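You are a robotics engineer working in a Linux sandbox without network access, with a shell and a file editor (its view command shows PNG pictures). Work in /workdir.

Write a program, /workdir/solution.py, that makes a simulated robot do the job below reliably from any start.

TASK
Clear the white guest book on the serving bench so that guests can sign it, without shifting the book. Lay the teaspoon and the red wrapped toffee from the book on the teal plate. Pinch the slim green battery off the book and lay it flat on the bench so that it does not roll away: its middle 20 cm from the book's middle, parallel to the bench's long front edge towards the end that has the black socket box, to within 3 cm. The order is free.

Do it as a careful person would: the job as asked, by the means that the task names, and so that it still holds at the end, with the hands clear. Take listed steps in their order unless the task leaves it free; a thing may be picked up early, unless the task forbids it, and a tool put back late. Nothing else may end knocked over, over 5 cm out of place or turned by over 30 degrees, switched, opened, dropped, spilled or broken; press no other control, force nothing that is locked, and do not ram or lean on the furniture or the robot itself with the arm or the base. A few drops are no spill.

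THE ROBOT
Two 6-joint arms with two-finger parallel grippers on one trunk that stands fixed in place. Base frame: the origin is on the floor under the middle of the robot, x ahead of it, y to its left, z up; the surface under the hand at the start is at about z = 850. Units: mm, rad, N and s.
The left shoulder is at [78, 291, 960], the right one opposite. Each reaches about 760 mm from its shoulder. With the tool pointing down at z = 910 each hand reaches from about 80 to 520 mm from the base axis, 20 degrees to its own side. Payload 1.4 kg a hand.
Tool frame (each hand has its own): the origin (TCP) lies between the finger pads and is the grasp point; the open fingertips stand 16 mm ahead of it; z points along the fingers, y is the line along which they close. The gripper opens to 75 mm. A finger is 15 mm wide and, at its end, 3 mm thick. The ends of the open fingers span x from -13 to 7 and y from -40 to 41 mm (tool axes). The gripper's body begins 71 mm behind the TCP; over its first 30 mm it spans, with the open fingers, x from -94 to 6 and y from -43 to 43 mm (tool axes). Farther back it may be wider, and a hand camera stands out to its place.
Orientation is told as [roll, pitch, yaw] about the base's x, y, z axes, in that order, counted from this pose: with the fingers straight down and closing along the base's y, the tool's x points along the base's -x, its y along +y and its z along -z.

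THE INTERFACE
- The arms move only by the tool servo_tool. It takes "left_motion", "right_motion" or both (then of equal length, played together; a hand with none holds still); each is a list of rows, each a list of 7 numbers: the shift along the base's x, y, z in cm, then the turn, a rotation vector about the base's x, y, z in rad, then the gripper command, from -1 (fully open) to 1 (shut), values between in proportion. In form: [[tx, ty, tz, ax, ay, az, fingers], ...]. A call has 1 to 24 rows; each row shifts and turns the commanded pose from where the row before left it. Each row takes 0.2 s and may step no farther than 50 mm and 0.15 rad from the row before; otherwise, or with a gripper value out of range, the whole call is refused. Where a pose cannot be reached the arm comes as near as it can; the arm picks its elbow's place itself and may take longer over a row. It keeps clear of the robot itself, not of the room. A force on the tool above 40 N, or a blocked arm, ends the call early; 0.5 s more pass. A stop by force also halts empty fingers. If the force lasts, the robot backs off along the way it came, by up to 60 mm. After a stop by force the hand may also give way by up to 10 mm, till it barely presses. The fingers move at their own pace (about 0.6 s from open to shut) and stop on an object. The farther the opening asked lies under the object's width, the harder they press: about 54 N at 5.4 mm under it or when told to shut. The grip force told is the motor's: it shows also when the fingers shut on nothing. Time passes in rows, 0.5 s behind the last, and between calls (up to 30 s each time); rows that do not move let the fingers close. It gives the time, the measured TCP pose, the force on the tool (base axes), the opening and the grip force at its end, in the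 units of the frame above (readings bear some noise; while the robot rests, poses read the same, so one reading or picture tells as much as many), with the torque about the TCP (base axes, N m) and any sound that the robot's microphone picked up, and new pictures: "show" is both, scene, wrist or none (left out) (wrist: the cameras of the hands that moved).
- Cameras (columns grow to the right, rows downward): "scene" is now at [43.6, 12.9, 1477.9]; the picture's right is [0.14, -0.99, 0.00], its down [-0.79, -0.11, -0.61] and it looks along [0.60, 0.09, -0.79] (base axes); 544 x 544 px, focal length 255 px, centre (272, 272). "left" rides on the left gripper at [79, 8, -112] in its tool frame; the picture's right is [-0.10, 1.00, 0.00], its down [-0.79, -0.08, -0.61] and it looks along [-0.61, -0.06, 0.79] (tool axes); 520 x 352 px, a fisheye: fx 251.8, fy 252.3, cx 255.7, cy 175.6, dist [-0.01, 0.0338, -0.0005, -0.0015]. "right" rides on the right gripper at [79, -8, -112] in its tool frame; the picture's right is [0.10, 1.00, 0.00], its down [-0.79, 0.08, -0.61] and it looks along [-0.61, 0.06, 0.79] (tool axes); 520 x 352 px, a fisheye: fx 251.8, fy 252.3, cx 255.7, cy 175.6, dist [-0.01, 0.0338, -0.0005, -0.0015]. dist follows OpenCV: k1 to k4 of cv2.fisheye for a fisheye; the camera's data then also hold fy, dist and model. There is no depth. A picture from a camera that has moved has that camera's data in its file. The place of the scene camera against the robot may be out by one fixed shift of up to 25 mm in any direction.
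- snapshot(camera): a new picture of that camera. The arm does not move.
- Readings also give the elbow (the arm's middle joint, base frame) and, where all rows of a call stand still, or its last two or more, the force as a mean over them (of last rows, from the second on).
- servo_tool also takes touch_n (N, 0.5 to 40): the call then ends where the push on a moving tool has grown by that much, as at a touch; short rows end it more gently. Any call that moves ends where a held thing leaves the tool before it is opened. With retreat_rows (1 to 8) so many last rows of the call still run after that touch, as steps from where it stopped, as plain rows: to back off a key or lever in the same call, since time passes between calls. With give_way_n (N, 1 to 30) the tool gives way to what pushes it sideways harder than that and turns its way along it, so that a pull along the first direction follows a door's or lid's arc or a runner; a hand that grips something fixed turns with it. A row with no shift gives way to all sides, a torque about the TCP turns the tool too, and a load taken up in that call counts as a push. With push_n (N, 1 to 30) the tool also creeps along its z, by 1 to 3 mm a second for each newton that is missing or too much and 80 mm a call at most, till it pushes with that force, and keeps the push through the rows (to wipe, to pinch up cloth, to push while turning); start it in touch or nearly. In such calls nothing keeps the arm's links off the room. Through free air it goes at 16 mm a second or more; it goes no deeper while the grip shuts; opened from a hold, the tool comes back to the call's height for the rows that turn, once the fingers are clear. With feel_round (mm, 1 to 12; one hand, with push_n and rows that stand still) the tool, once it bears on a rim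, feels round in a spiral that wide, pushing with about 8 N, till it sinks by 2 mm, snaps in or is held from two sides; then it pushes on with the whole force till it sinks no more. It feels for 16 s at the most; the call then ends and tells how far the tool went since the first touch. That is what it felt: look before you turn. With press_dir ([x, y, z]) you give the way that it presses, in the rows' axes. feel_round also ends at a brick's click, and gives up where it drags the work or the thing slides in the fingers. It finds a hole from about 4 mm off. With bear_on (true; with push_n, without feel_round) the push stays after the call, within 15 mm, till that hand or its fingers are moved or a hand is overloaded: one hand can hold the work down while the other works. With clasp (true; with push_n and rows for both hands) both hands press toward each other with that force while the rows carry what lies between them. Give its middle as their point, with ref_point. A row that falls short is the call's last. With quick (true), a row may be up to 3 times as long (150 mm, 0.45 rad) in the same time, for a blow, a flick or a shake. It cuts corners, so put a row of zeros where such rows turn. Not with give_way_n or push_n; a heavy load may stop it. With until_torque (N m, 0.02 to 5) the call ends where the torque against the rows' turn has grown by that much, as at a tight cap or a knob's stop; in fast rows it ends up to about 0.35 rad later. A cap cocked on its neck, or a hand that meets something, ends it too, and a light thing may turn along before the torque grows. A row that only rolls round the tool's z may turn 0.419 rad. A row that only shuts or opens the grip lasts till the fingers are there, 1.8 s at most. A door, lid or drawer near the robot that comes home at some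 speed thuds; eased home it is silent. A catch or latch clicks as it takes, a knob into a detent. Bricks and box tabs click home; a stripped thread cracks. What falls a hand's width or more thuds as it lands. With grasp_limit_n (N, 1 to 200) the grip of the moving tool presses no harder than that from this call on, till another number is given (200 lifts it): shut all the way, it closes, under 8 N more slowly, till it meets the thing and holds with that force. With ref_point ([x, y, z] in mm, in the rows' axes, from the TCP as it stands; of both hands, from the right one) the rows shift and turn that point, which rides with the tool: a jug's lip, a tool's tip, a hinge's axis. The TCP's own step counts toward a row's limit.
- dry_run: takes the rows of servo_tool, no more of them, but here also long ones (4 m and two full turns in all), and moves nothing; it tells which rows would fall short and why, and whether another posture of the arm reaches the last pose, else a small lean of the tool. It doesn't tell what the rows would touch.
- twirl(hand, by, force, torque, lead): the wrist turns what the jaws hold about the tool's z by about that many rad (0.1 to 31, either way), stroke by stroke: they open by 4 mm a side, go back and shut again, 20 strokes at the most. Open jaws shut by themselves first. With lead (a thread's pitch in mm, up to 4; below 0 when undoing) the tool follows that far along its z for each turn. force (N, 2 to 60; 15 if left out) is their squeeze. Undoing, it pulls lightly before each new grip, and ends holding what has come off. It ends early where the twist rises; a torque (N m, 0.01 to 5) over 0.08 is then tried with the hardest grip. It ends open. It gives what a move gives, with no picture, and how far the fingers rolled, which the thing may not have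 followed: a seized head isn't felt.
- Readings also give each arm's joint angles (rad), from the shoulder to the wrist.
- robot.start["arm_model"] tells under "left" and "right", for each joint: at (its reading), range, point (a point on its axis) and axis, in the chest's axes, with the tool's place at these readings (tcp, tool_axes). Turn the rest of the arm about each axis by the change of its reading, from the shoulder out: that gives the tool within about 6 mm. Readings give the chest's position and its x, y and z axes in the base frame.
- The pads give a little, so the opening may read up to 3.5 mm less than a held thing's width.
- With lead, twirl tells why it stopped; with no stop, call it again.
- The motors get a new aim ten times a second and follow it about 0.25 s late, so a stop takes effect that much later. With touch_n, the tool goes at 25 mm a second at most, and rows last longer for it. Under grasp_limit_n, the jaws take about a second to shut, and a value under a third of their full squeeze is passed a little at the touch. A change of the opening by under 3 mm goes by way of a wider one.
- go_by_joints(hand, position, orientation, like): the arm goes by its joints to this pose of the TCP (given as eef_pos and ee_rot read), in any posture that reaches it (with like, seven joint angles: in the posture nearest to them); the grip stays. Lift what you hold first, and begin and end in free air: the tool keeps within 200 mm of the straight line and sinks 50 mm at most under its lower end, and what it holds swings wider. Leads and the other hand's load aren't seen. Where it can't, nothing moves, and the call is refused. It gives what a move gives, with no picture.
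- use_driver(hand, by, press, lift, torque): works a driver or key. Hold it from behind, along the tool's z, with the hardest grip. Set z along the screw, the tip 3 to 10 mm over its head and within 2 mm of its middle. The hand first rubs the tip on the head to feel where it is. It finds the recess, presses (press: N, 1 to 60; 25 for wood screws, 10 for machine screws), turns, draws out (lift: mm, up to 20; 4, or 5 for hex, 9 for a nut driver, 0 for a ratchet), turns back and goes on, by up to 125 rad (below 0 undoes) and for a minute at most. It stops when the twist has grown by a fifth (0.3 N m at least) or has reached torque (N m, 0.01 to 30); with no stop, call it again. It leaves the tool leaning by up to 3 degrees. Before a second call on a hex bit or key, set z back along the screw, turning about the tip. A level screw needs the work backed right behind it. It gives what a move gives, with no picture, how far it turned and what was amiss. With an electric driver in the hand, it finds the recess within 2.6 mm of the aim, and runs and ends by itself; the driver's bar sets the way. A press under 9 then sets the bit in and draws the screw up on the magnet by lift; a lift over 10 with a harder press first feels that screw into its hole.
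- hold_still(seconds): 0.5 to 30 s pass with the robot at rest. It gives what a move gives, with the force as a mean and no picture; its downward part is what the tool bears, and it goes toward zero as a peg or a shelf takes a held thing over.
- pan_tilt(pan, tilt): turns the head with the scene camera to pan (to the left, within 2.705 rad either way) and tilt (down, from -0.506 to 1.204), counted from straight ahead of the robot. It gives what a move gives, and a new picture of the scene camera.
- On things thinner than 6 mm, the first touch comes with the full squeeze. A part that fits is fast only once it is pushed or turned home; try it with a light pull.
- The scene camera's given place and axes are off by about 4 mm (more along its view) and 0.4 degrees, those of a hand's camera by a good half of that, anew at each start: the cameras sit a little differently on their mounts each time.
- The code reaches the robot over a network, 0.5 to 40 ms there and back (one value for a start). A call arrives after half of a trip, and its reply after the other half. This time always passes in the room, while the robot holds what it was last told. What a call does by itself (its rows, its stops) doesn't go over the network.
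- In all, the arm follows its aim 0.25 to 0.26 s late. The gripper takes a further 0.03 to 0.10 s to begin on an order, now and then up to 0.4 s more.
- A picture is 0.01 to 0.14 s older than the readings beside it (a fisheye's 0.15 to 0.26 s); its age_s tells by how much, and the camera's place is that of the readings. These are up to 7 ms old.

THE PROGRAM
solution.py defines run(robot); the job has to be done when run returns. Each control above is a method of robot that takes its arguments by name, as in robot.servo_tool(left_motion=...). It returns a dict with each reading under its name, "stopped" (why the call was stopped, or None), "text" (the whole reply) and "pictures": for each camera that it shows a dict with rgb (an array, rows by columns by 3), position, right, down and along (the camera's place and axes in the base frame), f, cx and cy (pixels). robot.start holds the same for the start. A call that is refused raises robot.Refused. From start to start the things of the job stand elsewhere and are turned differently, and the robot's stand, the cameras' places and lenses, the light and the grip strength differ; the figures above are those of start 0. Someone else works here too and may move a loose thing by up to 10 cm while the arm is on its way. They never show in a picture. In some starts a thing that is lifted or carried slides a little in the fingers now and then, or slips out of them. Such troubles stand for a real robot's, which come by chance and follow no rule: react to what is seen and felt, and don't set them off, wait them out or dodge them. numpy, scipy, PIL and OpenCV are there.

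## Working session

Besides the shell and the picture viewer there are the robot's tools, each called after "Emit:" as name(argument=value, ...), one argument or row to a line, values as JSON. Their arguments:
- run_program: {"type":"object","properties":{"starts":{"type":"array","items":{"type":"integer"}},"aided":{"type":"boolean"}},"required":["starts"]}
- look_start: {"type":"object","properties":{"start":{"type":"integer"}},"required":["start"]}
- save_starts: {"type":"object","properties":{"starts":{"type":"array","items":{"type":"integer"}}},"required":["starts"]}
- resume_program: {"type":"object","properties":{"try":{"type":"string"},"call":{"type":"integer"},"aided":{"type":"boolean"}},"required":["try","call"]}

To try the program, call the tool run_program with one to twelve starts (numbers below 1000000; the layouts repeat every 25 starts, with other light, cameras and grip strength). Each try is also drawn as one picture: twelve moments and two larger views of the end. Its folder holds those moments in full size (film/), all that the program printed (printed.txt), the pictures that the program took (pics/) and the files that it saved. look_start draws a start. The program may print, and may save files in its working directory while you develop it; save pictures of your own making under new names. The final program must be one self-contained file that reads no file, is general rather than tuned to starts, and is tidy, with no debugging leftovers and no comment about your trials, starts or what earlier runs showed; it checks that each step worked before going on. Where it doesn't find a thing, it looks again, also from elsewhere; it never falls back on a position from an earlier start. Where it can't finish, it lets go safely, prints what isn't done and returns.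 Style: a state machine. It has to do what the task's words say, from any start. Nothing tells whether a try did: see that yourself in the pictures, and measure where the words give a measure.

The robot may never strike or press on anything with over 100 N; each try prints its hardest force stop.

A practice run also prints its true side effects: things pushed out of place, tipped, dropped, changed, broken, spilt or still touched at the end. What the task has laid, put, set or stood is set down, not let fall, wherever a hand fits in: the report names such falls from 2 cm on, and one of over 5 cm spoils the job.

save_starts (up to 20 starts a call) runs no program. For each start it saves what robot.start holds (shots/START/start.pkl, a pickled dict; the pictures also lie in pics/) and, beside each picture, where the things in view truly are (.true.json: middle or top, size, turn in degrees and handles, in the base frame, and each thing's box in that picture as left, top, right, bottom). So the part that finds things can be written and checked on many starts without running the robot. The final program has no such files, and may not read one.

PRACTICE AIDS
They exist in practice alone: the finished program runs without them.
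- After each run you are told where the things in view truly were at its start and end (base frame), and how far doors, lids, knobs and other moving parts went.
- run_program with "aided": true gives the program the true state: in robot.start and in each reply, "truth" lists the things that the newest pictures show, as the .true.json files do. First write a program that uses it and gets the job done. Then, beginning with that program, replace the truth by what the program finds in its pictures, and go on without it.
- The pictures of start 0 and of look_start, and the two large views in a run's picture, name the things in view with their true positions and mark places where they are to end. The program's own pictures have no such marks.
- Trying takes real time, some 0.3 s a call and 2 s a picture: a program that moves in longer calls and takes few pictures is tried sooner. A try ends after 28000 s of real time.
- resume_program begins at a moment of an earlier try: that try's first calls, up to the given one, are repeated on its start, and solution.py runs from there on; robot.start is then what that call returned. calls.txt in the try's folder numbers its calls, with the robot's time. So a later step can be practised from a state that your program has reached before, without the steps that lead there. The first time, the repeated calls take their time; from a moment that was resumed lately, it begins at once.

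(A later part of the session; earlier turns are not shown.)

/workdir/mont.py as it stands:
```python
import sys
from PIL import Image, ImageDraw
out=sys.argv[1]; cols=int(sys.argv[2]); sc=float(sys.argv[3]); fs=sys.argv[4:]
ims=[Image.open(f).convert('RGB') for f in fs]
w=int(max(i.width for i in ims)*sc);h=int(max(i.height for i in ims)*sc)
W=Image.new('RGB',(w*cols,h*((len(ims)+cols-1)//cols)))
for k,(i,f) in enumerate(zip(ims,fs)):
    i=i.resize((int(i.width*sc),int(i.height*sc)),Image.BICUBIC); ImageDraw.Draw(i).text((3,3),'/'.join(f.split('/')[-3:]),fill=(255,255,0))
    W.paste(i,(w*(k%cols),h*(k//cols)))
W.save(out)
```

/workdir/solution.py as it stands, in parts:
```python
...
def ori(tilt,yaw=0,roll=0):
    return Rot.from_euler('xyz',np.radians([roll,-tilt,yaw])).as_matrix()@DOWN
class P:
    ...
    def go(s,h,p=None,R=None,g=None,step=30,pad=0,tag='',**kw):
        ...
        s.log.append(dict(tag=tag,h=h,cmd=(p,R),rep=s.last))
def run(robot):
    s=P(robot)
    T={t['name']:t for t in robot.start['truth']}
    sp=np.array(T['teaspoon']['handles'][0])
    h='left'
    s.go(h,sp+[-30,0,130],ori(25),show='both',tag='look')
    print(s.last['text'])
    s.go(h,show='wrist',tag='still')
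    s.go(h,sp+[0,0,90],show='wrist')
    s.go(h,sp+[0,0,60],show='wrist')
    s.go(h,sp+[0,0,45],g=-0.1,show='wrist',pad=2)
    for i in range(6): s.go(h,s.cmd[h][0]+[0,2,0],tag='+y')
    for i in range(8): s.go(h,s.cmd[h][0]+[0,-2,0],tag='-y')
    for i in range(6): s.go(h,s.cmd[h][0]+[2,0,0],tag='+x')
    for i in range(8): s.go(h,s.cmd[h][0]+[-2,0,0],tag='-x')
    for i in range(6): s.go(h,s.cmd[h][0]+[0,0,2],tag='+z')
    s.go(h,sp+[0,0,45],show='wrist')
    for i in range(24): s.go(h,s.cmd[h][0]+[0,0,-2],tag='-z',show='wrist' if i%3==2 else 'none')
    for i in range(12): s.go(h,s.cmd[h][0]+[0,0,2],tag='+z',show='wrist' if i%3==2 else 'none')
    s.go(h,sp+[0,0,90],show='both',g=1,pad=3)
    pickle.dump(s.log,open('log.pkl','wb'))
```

View /workdir/pics/a.png

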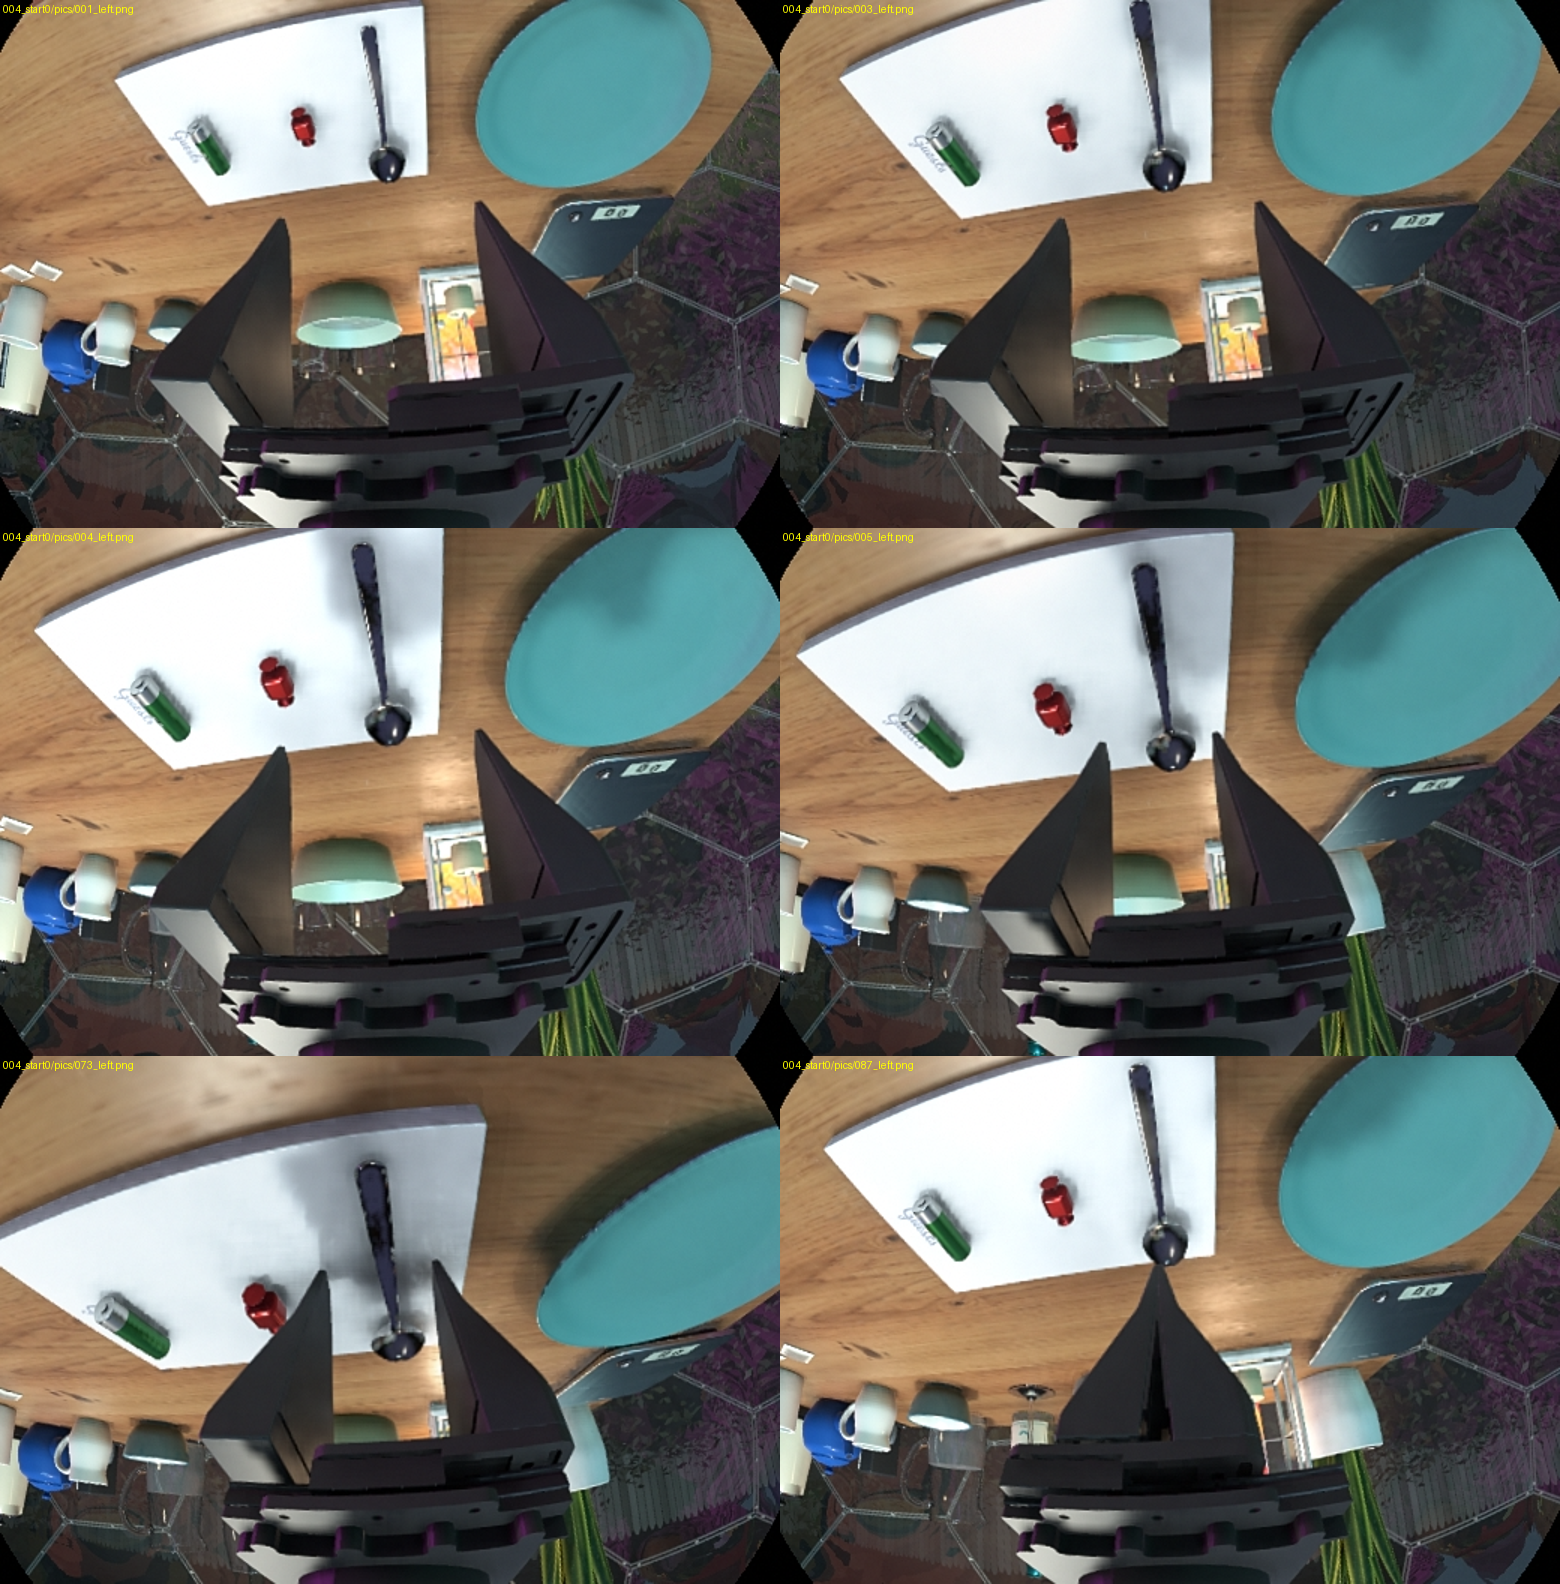

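```bash
cd /workdir; cat > vis0.py <<'E'
import numpy as np, cv2, pickle, json
from scipy.spatial.transform import Rotation as Rot
from scipy.optimize import least_squares
from scipy.ndimage import map_coordinates
def project(pic,P,pos=None,R=None):
    pos=np.array(pic['position']) if pos is None else pos
    R=np.array([pic['right'],pic['down'],pic['along']]).T if R is None else R
    c=(P-pos)@R
    if 'dist' in pic:
        r=np.hypot(c[...,0],c[...,1])+1e-9; th=np.arctan2(r,c[...,2]); k=pic['dist']; t2=th*th
        s=th*(1+t2*(k[0]+t2*(k[1]+t2*(k[2]+t2*k[3]))))/r
    else: s=1/np.maximum(c[...,2],1e-6)
    return np.stack([pic['cx']+pic['f']*s*c[...,0],pic['cy']+pic.get('fy',pic['f'])*s*c[...,1]],-1)
def boxsil(c,size,pos,n=24):
    hx,hy=size[0]/2,size[1]/2; out=[];nor=[]
    t=np.linspace(-.92,.92,n)
    for ax,sg in((0,-1),(0,1),(1,-1),(1,1)):
        P=np.zeros((n,3));P[:,ax]=sg*(hx,hy)[ax];P[:,1-ax]=t*(hx,hy)[1-ax];P[:,:2]+=c[:2]
        P[:,2]=850 if sg*(pos[ax]-P[0,ax])>0 else 861
        N=np.zeros((n,3));N[:,ax]=sg; T=np.zeros((n,3));T[:,1-ax]=1
        out.append(P);nor.append(np.stack([N,T],1))
    return np.concatenate(out),np.concatenate(nor)
def fit(pic,c,tcp,draw=None):
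    im=pic['rgb'].astype(np.float32); f=im[...,2]/(im[...,0]+8)
    feat=im[...,2]-.55*im[...,0]
    pos0=np.array(pic['position']);R0=np.array([pic['right'],pic['down'],pic['along']]).T
    def cam(x):
        M=Rot.from_rotvec(x[3:]).as_matrix(); return tcp+x[:3]+M@(pos0-tcp),M@R0
    x=np.zeros(6)
    for L in (25,12,5,3):
        P,NT=boxsil(c,(155,205),cam(x)[0])
        u=project(pic,P,*cam(x)); t=project(pic,P+NT[:,1],*cam(x))-u; t/=np.linalg.norm(t,axis=1)[:,None]
        n=np.c_[-t[:,1],t[:,0]]; n*=np.sign(((project(pic,P+NT[:,0],*cam(x))-u)*n).sum(1))[:,None]
        s=np.arange(-L-2,L+2.01,.25); S=u[:,None]+s[None,:,None]*n[:,None]
        v=map_coordinates(f,[S[...,1],S[...,0]],order=1,cval=np.nan); b=map_coordinates(im[...,0],[S[...,1],S[...,0]],order=1)
        g=(v[:,:-8]-v[:,8:]); g[np.minimum(b[:,:-8],b[:,8:])<60]=0; g=np.nan_to_num(g)
        k=g.argmax(1); ok=g.max(1)>.15; e=u+s[k+4][:,None]*n
        r=least_squares(lambda x:np.r_[((project(pic,P[ok],*cam(x))-e[ok])*n[ok]).sum(1),x[:3]/30,x[3:]/.2],x,loss='cauchy',f_scale=max(.5,L/8),x_scale=[1,1,1,.01,.01,.01]); x=r.x
    return x,ok.sum(),np.median(np.abs(r.fun[:-6]))
if __name__=='__main__':
    import sys
    log=pickle.load(open(sys.argv[1]+'/log.pkl','rb'))
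    for l in log:
        rep=l['rep'];h=l['h']
        if h not in rep['pictures']: continue
        T={t['name']:t for t in rep['truth']}
        if 'guest book' not in T: continue
        tcp=np.array(rep[h+'_eef_pos'])
        x,n,m=fit(rep['pictures'][h],np.array(T['guest book']['centre']),tcp)
        print(h,l['tag'],tcp,np.round(x[:3],1),np.round(np.degrees(x[3:]),1),n,round(m,2))
E
python3 vis0.py runs/004_start0
python3 - <<'E'
import sys; sys.path.insert(0,'/workdir')
from vis0 import *
for i in (1,2,3,5,6,9,10,16,19,21,26,28,35,36):
    s=pickle.load(open(f'/workdir/shots/{i}/start.pkl','rb'))
    T={t['name']:t for t in json.load(open(f'/workdir/shots/{i}/pics/000_scene.true.json'))['things']}
    p=s['pictures']['scene']; c=np.array(T['guest book']['centre'])
    im=p['rgb'].astype(float); m=(im.min(2)>200).astype(np.uint8)
    u=project(p,c+[0,0,6]); n,lab=cv2.connectedComponents(m); 
    w=lab[int(u[1])-8:int(u[1])+8,int(u[0])-8:int(u[0])+8]; k=np.bincount(w[w>0]).argmax()
    ys,xs=np.nonzero(lab==k); R=np.array([p['right'],p['down'],p['along']])
    d=np.c_[(xs-p['cx'])/p['f'],(ys-p['cy'])/p['f'],np.ones(len(xs))]@R; P=p['position']+d*((861-p['position'][2])/d[:,2])[:,None]
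    r=cv2.minAreaRect(P[:,:2].astype(np.float32)); print(i,np.round(np.array(r[0])-c[:2],1),np.round(r[1],1),round(r[2],1),p['position'],p['f'],T['guest book']['size'],T['side plate']['size'],T['teaspoon']['size'], s['pictures']['left']['f'],s['pictures']['left']['cx'])
E
```

```text
left look [ 464.1  141.2 1000.2] [-0.9 -1.   2.8] [ 2.2 -1.  -0.4] 94 0.25
left still [ 464.6  141.  1000.1] [ 1.  -1.3  2.8] [ 2.1 -1.5 -0.7] 90 0.23
left  [494.7 142.5 962.5] [ 1.2 -1.4  4.8] [ 2.2 -1.1 -0.8] 81 0.2
left  [498.4 141.6 936.5] [ 0.9 -0.5  4.7] [ 2.1 -1.1 -0.6] 85 0.05
left  [499.1 141.2 918.8] [ 2.  -0.5  3.6] [ 2.1 -1.2 -0.6] 86 0.11
left  [498.2 139.8 911.7] [ 2.1 -0.7  3.5] [ 2.  -1.1 -0.7] 87 0.22
left -z [498.  140.6 906.4] [ 2.  -0.5  3.4] [ 2.2 -1.1 -0.7] 85 0.19
left -z [499.3 141.1 904.9] [ 1.8 -0.5  3.5] [ 2.2 -1.1 -0.6] 84 0.07
left -z [499.2 140.7 901.1] [2.2 0.1 3.1] [ 2.  -1.1 -0.7] 84 0.13
left -z [500.2 140.4 895.6] [ 2.4 -0.3  4.6] [ 2.1 -1.2 -0.6] 84 0.09
left -z [499.  140.6 889.4] [2.3 0.1 3.3] [ 2.1 -1.2 -0.7] 79 0.04
left -z [499.4 141.2 883.7] [ 2.3 -0.1  4.1] [ 2.1 -1.2 -0.7] 78 0.05
left -z [499.6 140.9 877.7] [2.4 0.1 4. ] [ 2.1 -1.2 -0.7] 74 0.03
left -z [499.9 140.7 876.8] [1.8 0.1 3.6] [ 2.  -1.1 -0.7] 73 0.04
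left +z [500.1 141.1 877.2] [ 1.7 -0.2  3.3] [ 2.  -1.1 -0.7] 73 0.06
left +z [499.1 141.  877.8] [2.  0.3 3. ] [ 2.  -1.2 -0.6] 72 0.23
left +z [496.9 142.2 879.8] [ 1.9 -0.1  3.1] [ 2.1 -1.1 -0.7] 75 0.01
left +z [497.7 141.9 884.8] [1.4 0.1 3. ] [ 2.2 -1.1 -0.6] 76 0.05
left  [498.2 141.9 948.6] [ 2.2 -0.5  2.9] [ 2.2 -1.1 -0.7] 84 0.15
1 [-17.3  -8.7] [152.4 201.5] 0.3 [  47.3   -7.5 1481.6] 260.7 [155.0, 205.0, 11.0] [200.0, 197.0, 20.0] [140.0, 29.0, 14.0] 251.8 255.7
2 [ 2.1 12.2] [151.9 201.6] 0.2 [  36.9   13.3 1470.8] 254.7 [155.0, 205.0, 11.0] [200.0, 197.0, 20.0] [140.0, 29.0, 14.0] 251.8 255.7
3 [ 6.6 -5.2] [154.9 164.4] 0.2 [  33.7   17.8 1468.6] 265.8 [155.0, 205.0, 11.0] [200.0, 197.0, 20.0] [140.0, 29.0, 14.0] 251.8 255.7
5 [-12.6  19.1] [150.8 199.5] 0.0 [  35.    -5.2 1468. ] 272.1 [155.0, 205.0, 11.0] [200.0, 197.0, 20.0] [140.0, 29.0, 14.0] 251.8 255.7
6 [-10.3 -18.5] [152.3 160.6] 0.6 [  50.1   14.3 1486.4] 234.2 [155.0, 205.0, 11.0] [200.0, 197.0, 20.0] [140.0, 29.0, 14.0] 251.8 255.7
9 [0.6 1.9] [154.1 202.3] 0.0 [  55.2   -6.1 1492.9] 230.4 [155.0, 205.0, 11.0] [200.0, 197.0, 20.0] [140.0, 29.0, 14.0] 251.8 255.7
10 [ 6.3 -3.9] [153.4 203.1] 0.7 [  17.4   18.2 1456.1] 203.2 [155.0, 205.0, 11.0] [200.0, 197.0, 20.0] [140.0, 29.0, 14.0] 251.8 255.7
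16 [ -8.2 -10.2] [200.9 152.4] 90.0 [  38.1   20.5 1473.6] 221.4 [155.0, 205.0, 11.0] [200.0, 197.0, 20.0] [140.0, 29.0, 14.0] 251.8 255.7
19 [-9.4 -4. ] [145.3 199.7] 0.3 [2.5900e+01 4.0000e-01 1.4603e+03] 203.5 [155.0, 205.0, 11.0] [200.0, 197.0, 20.0] [140.0, 29.0, 14.0] 251.8 255.7
21 [ 3.4 -2.8] [199.5 151.3] 89.8 [  39.8    9.6 1473.2] 247.2 [155.0, 205.0, 11.0] [200.0, 197.0, 20.0] [140.0, 29.0, 14.0] 251.8 255.7
26 [0.6 5.6] [154.4 201.6] 0.4 [  51.3   -5.3 1486.9] 207.5 [155.0, 205.0, 11.0] [200.0, 197.0, 20.0] [140.0, 29.0, 14.0] 251.8 255.7
28 [-5.3 -7.6] [154.8 204.7] 0.2 [  28.9   23.7 1465.8] 221.8 [155.0, 205.0, 11.0] [200.0, 197.0, 20.0] [140.0, 29.0, 14.0] 251.8 255.7
35 [-18.4  -2.4] [200.8 152.2] 89.8 [  38.8   10.6 1472.3] 256.3 [155.0, 205.0, 11.0] [200.0, 197.0, 20.0] [140.0, 29.0, 14.0] 251.8 255.7
36 [10.7 -8.4] [200.6 152.6] 89.3 [  31.7    2.9 1465. ] 231.9 [155.0, 205.0, 11.0] [200.0, 197.0, 20.0] [140.0, 29.0, 14.0] 251.8 255.7
```

```bash
cd /workdir; python3 - <<'E'
src=open('solution.py').read()
src=src[:src.index('def run(')]
open('probe_head.py','w').write(src)
src+='''
def run(robot):
    s=P(robot)
    T={t['name']:t for t in robot.start['truth']}
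    sp=np.array(T['teaspoon']['centre']); bat=np.array(T['aa battery']['centre'])
    for h in('left','right'): s.go(h,s.cmd[h][0]*[1,1,0]+[0,0,1000])
    h='left'
    s.go(h,sp+[0,40,110],ori(30,-80))
    s.go(h,sp+[0,40,70],ori(35,-85),show='wrist',pad=2)
    s.go(h,sp+[0,25,45],ori(40,-88),show='wrist',pad=2)
    s.go(h,sp+[0,-20,60],ori(40,-88),show='wrist',pad=2)
    s.go(h,sp+[0,-20,90],ori(20,-88),show='wrist',pad=2)
    s.go(h,sp+[-15,0,90],ori(25,0),g=-0.1)
    s.go(h,sp+[-15,0,30],ori(25,0),show='wrist')
    h='right'
    s.go(h,bat+[-10,-30,110],ori(30,80))
    s.go(h,bat+[-10,-20,50],ori(40,85),show='wrist',pad=2)
    s.go(h,bat+[-10,10,60],ori(45,85),show='wrist',pad=2)
    s.go('left',sp+[-15,0,0],step=5)
    s.go(h,show='both')
    s.go('left',g=1,pad=5,show='wrist')
    s.go(h,show='wrist')
    s.go('left',sp+[-15,0,50],step=10,show='wrist')
    s.go(h,show='wrist')
    s.go('left',sp+[-15,0,2],step=5,show='wrist')
    s.go('left',g=0,pad=3,show='wrist')
    s.go('left',sp+[-15,0,80],step=10,show='wrist')
    s.go(h,[260,-400,1030],ori(0,0))
    s.go('left',[260,450,1030],ori(0,0),show='both')
    s.log.append(dict(tag='pt',h='left',rep=robot.pan_tilt(pan=-0.6,tilt=0.6)))
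    s.log.append(dict(tag='pt',h='left',rep=robot.pan_tilt(pan=-1.5,tilt=0.6)))
    pickle.dump(s.log,open('log.pkl','wb'))
'''
open('solution.py','w').write(src)
E
```

```text
(no output)
```

Emit:
run_program(
  starts=[18],
  aided=true,
)

```text
start 18: the program ran to its end; ended at 47 s after 25 calls; force stops 0; side effects: teaspoon doesn't lie flat; picture: runs/005_start18/film.png
truly, at the start (base frame, mm): teaspoon middle [488.0, 58.0, 868.0], turned 0.0 degrees; side plate middle [473.0, 226.0, 860.0], turned 1.0 degrees; wrapped toffee middle [488.0, 3.0, 867.0], turned 0.0 degrees; aa battery middle [488.0, -72.0, 868.0], turned 0.0 degrees; serving bench left end top [460.0, 0.0, 850.0], turned 0.0 degrees; guest book middle [488.0, -12.0, 855.0], turned 0.0 degrees; kitchen scale tare button middle [624.0, 290.0, 869.0], slid to -0.0 (shut 0.0, open 2.0); kitchen scale middle [710.0, 345.0, 859.0], turned -90.0 degrees
truly, at the end (base frame, mm): teaspoon middle [490.0, 62.0, 868.0], turned -1.0 degrees; side plate middle [473.0, 226.0, 860.0], turned 1.0 degrees; wrapped toffee middle [488.0, 2.0, 867.0], turned 0.0 degrees; aa battery middle [511.0, -13.0, 868.0], turned 7.0 degrees; serving bench left end top [460.0, 0.0, 850.0], turned 0.0 degrees; tea bag middle [625.0, -440.0, 853.0]; tea bag middle [615.0, -515.0, 853.0]; kitchen scale tare button middle [624.0, 290.0, 869.0], slid to -0.0 (shut 0.0, open 2.0)
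truly, parts that move: kitchen scale tare button slides from 0 (shut) to 2 (open) mm: -0 at the start, -0 to -0 on the way, -0 at the end; white lantern door turns from 0 (shut) to 120 (open) degrees: 0 at the start, 0 to 0 on the way, 0 at the end; white lantern carry ring turns from 0 (shut) to 95 (open) degrees: 0 at the start, 0 to 0 on the way, 0 at the end; top serving bench drawer slides from 0 (shut) to 638 (open) mm: 0 at the start, 0 to 0 on the way, 0 at the end
 t 1.0 cmd [ 306.6  299.5 1000. ] err [ 0.2 -0.5 -0.6] [ 0.1  0.4 -0.1] F [5.9, 0.3, 2.4] gap 75.2 0.0 None
 t 1.9 cmd [ 238.3 -130.7 1000. ] err [0.6 0.7 0.1] [-0.2  0.3  0.1] F [2.8, 3.0, 2.1] gap 75.0 0.1 None
 t 5.4 cmd [488.  98. 978.] err [0.5 3.5 2.1] [-0.1 -0.6  0.6] F [-8.5, 2.2, -3.9] gap 75.2 0.1 None
 t 6.8 cmd [488.  98. 938.] err [-1.4  0.3 -4.7] [ 0.5  0.4 -0. ] F [0.1, -1.0, -0.8] gap 75.2 0.0 None
 t 8.1 cmd [488.  83. 913.] err [1.2 0.6 7. ] [ 0.3 -0.7  0.2] F [-0.1, -0.3, 2.1] gap 75.2 0.1 None
 t 9.4 cmd [488.  38. 928.] err [-0.4  2.2  2.8] [-0.6 -0.5  0.1] F [-10.9, 2.2, -2.6] gap 75.2 0.1 None
 t 11.2 cmd [488.  38. 958.] err [ 4.   0.3 -0.5] [-1.9 -1.3 -0.2] F [1.5, -0.7, 0.7] gap 75.2 0.1 None
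 t 14.9 cmd [473.  58. 958.] err [ 0.3  1.7 -7.7] [ 0.5 -0.2 -0.1] F [5.8, -1.9, 0.7] gap 41.0 0.1 None
 t 15.8 cmd [473.  58. 898.] err [ 0.2  0.3 -0.3] [ 0.1 -0.9  0.2] F [3.2, -2.1, 2.4] gap 41.0 0.0 None
 t 19.6 cmd [ 478. -102.  978.] err [-1.1  1.   1.5] [ 0.  -0.3  0.2] F [1.3, 0.7, 0.8] gap 75.0 0.1 None
 t 21.1 cmd [478. -92. 918.] err [ 1.  -0.5 -1.9] [-0.4  0.3 -0.1] F [4.5, 1.6, 1.2] gap 75.0 0.0 None
 t 22.4 cmd [478. -62. 928.] err [ 1.6 -2.8 -5.9] [-0.5  0.2  0.1] F [3.4, 1.5, -0.3] gap 75.0 0.1 None
 t 24.1 cmd [473.  58. 868.] err [ 0.6 -0.9 14.1] [-0.3 -1.7  0. ] F [2.2, -1.5, 6.1] gap 41.3 0.1 None
 t 24.9 cmd [478. -62. 928.] err [ 1.6 -2.8 -5.9] [-0.5  0.2  0.1] F [3.3, 1.0, -0.6] gap 75.0 0.0 None
 t 27.0 cmd [473.  58. 868.] err [ 2.8 -0.4 14.3] [-0.3 -2.1  0.3] F [0.1, -0.1, 4.8] gap 5.5 52.0 None
 t 27.8 cmd [478. -62. 928.] err [ 1.5 -2.7 -5.8] [-0.5  0.2  0.1] F [4.0, 1.6, 0.3] gap 75.0 0.1 None
 t 29.3 cmd [473.  58. 918.] err [-1.8  2.6 -9.2] [ 1.  -0.1  0.2] F [-4.8, 3.2, -3.0] gap 5.5 52.1 None
 t 30.1 cmd [478. -62. 928.] err [ 1.5 -2.7 -5.8] [-0.5  0.2  0.1] F [3.6, 0.8, 0.4] gap 75.0 0.1 None
 t 32.6 cmd [473.  58. 870.] err [ 3.9 -1.2 12.2] [-0.3 -2.1  0.3] F [2.3, -1.2, 5.6] gap 5.5 52.0 None
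 t 34.5 cmd [473.  58. 870.] err [ 4.  -0.4 13.2] [-0.3 -2.1  0.3] F [0.0, -1.0, 0.5] gap 37.4 0.1 None
 t 36.7 cmd [473.  58. 948.] err [ -1.4   2.4 -10.6] [0.9 0.  0.1] F [0.2, -0.5, -2.7] gap 37.4 0.1 None
 t 40.6 cmd [ 260. -400. 1030.] err [ 0.3  0.8 -1.8] [ 0.1 -0.1  0.4] F [1.1, -0.2, 0.0] gap 75.0 0.1 None
 t 44.3 cmd [ 260.  450. 1030.] err [ 0.  -2.  -3.7] [ 0.3 -1.2  0. ] F [-4.8, -2.6, -2.9] gap 37.4 0.0 None
```

```bash
cd /workdir; P=runs/005_start18/pics; ls $P | grep png | tr '\n' ' '; python3 - <<'E'
import pickle
log=pickle.load(open('/workdir/runs/005_start18/log.pkl','rb'))
for i,l in enumerate(log):
    print(i,l['h'],l['rep']['t'],list(l['rep']['pictures']),[(t['name'][-6:],t['centre'],t['yaw'],t['tilt'],t['foot_top_z']) for t in l['rep'].get('truth',[]) if t['name'] in('teaspoon','aa battery')])
E
python3 mont.py pics/a.png 2 1.5 $(ls $P/*_left.png $P/*_right.png | grep -v 000_ | sort | head -8)
```

```text
000_left.png 000_right.png 000_scene.png 005_left.png 006_left.png 007_left.png 008_left.png 011_left.png 014_right.png 015_right.png 017_right.png 017_scene.png 018_left.png 019_right.png 020_left.png 021_right.png 023_left.png 024_left.png 025_left.png 028_left.png 028_scene.png 029_scene.png 030_scene.png 0 left 1.0 [] [('aspoon', [488.0, 58.0, 868.0], 0.0, 0, [861.0, 875.0]), ('attery', [488.0, -72.0, 868.0], 0.0, 0, [861.0, 875.0])]
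1 right 1.9 [] [('aspoon', [488.0, 58.0, 868.0], 0.0, 0, [861.0, 875.0]), ('attery', [488.0, -72.0, 868.0], 0.0, 0, [861.0, 875.0])]
2 left 5.4 [] [('aspoon', [488.0, 58.0, 868.0], 0.0, 0, [861.0, 875.0]), ('attery', [488.0, -72.0, 868.0], 0.0, 0, [861.0, 875.0])]
3 left 6.8 ['left'] [('aspoon', [488.0, 58.0, 868.0], 0.0, 0, [861.0, 875.0]), ('attery', [488.0, -72.0, 868.0], 0.0, 0, [861.0, 875.0])]
4 left 8.1 ['left'] [('aspoon', [488.0, 58.0, 868.0], 0.0, 0, [861.0, 875.0]), ('attery', [488.0, -72.0, 868.0], 0.0, 0, [861.0, 875.0])]
5 left 9.4 ['left'] [('aspoon', [488.0, 58.0, 868.0], 0.0, 0, [861.0, 875.0]), ('attery', [488.0, -72.0, 868.0], 0.0, 0, [861.0, 875.0])]
6 left 11.2 ['left'] [('aspoon', [488.0, 58.0, 868.0], 0.0, 0, [861.0, 875.0]), ('attery', [488.0, -72.0, 868.0], 0.0, 0, [861.0, 875.0])]
7 left 14.9 [] [('aspoon', [488.0, 58.0, 868.0], 0.0, 0, [861.0, 875.0]), ('attery', [488.0, -72.0, 868.0], 0.0, 0, [861.0, 875.0])]
8 left 15.8 ['left'] [('aspoon', [488.0, 58.0, 868.0], 0.0, 0, [861.0, 875.0]), ('attery', [488.0, -72.0, 868.0], 0.0, 0, [861.0, 875.0])]
9 right 19.6 [] [('aspoon', [488.0, 58.0, 868.0], 0.0, 0, [861.0, 875.0]), ('attery', [488.0, -72.0, 868.0], 0.0, 0, [861.0, 875.0])]
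10 right 21.1 ['right'] [('aspoon', [488.0, 58.0, 868.0], 0.0, 0, [861.0, 875.0]), ('attery', [511.0, -12.0, 868.0], 7.0, 128, [858.0, 878.0])]
11 right 22.4 ['right'] [('aspoon', [488.0, 58.0, 868.0], 0.0, 0, [861.0, 875.0]), ('attery', [511.0, -12.0, 868.0], 7.0, 128, [858.0, 878.0])]
12 left 24.1 [] [('aspoon', [488.0, 58.0, 868.0], 0.0, 0, [861.0, 875.0]), ('attery', [511.0, -12.0, 868.0], 7.0, 128, [858.0, 878.0])]
13 right 24.9 ['scene', 'right'] [('aspoon', [488.0, 58.0, 868.0], 0.0, 0, [861.0, 875.0]), ('attery', [511.0, -12.0, 868.0], 7.0, 128, [858.0, 878.0])]
14 left 27.0 ['left'] [('aspoon', [489.0, 62.0, 868.0], -2.0, 13, [857.0, 879.0]), ('attery', [511.0, -13.0, 868.0], 7.0, 124, [858.0, 878.0])]
15 right 27.8 ['right'] [('aspoon', [489.0, 62.0, 868.0], -2.0, 13, [857.0, 879.0]), ('attery', [511.0, -13.0, 868.0], 7.0, 124, [858.0, 878.0])]
16 left 29.3 ['left'] [('aspoon', [484.0, 66.0, 893.0], -1.0, 12, [880.0, 906.0]), ('attery', [511.0, -13.0, 868.0], 7.0, 124, [858.0, 878.0])]
17 right 30.1 ['right'] [('aspoon', [484.0, 65.0, 893.0], -1.0, 12, [880.0, 906.0]), ('attery', [511.0, -13.0, 868.0], 7.0, 124, [858.0, 878.0])]
18 left 32.6 ['left'] [('aspoon', [490.0, 62.0, 868.0], -1.0, 13, [857.0, 879.0]), ('attery', [511.0, -13.0, 868.0], 7.0, 124, [858.0, 878.0])]
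19 left 34.5 ['left'] [('aspoon', [490.0, 62.0, 868.0], -1.0, 13, [858.0, 879.0]), ('attery', [511.0, -13.0, 868.0], 7.0, 124, [858.0, 878.0])]
20 left 36.7 ['left'] [('aspoon', [490.0, 62.0, 868.0], -1.0, 13, [858.0, 879.0]), ('attery', [511.0, -13.0, 868.0], 7.0, 124, [858.0, 878.0])]
21 right 40.6 [] [('aspoon', [490.0, 62.0, 868.0], -1.0, 13, [858.0, 879.0]), ('attery', [511.0, -13.0, 868.0], 7.0, 124, [858.0, 878.0])]
22 left 44.3 ['scene', 'left'] [('aspoon', [490.0, 62.0, 868.0], -1.0, 13, [858.0, 879.0]), ('attery', [511.0, -13.0, 868.0], 7.0, 124, [858.0, 878.0])]
23 left 45.8 ['scene'] [('aspoon', [490.0, 62.0, 868.0], -1.0, 13, [858.0, 879.0]), ('attery', [511.0, -13.0, 868.0], 7.0, 124, [858.0, 878.0])]
24 left 47.4 ['scene'] [('aspoon', [490.0, 62.0, 868.0], -1.0, 13, [858.0, 879.0]), ('attery', [511.0, -13.0, 868.0], 7.0, 124, [858.0, 878.0])]
```

View /workdir/pics/a.png

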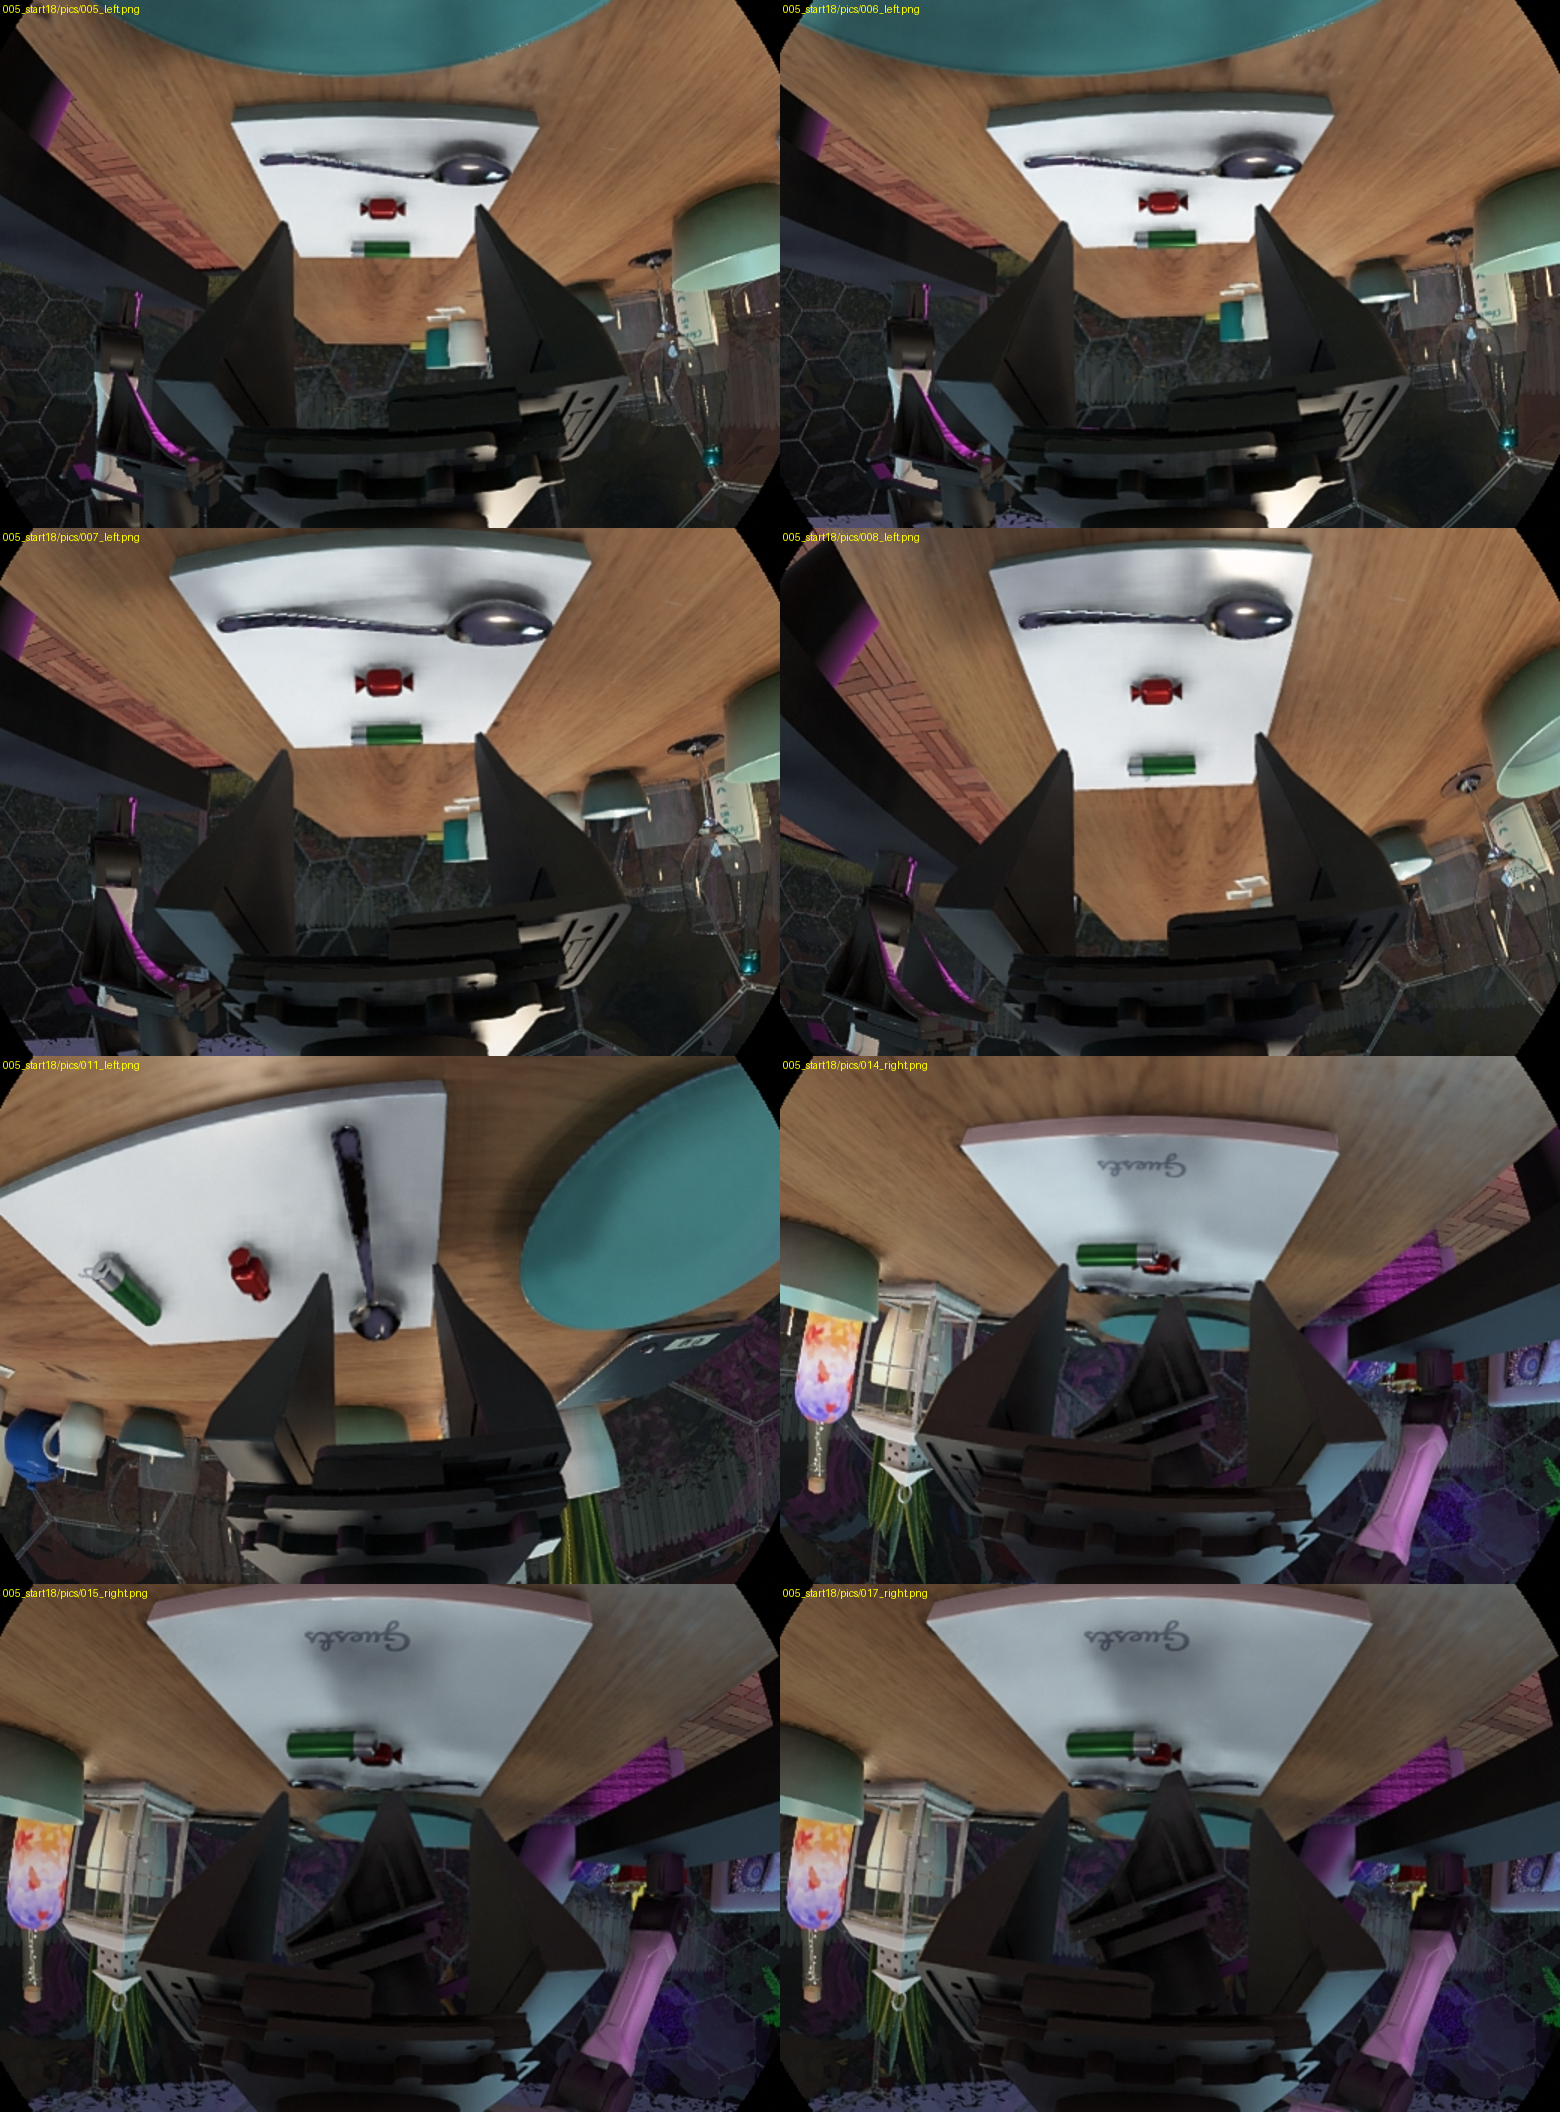

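```bash
cd /workdir; P=runs/005_start18/pics; python3 - <<'E'
from PIL import Image
P='/workdir/runs/005_start18/pics/'
import numpy as np
def gam(i): return Image.fromarray((255*(np.array(i)/255.)**.6).astype('uint8'))
W=Image.new('RGB',(1500,1500))
for k,n in enumerate(['011','018','020','023','024','025']):
    W.paste(gam(Image.open(P+n+'_left.png').convert('RGB').crop((195,30,315,230)).resize((250*1,416),Image.BICUBIC)).resize((250,416)),(250*k,0))
W.paste(gam(Image.open(P+'017_right.png').convert('RGB').crop((170,90,350,260)).resize((720,680),Image.BICUBIC)),(0,420))
W.paste(gam(Image.open(P+'021_right.png').convert('RGB').crop((170,90,350,260)).resize((720,680),Image.BICUBIC)),(730,420))
W.paste(Image.open(P+'029_scene.png').convert('RGB').crop((100,60,500,260)).resize((800,400),Image.BICUBIC),(0,1100))
W.paste(Image.open(P+'030_scene.png').convert('RGB').resize((400,400),Image.BICUBIC),(810,1100))
W.save('/workdir/pics/a.png')
E
```

```text
(no output)
```

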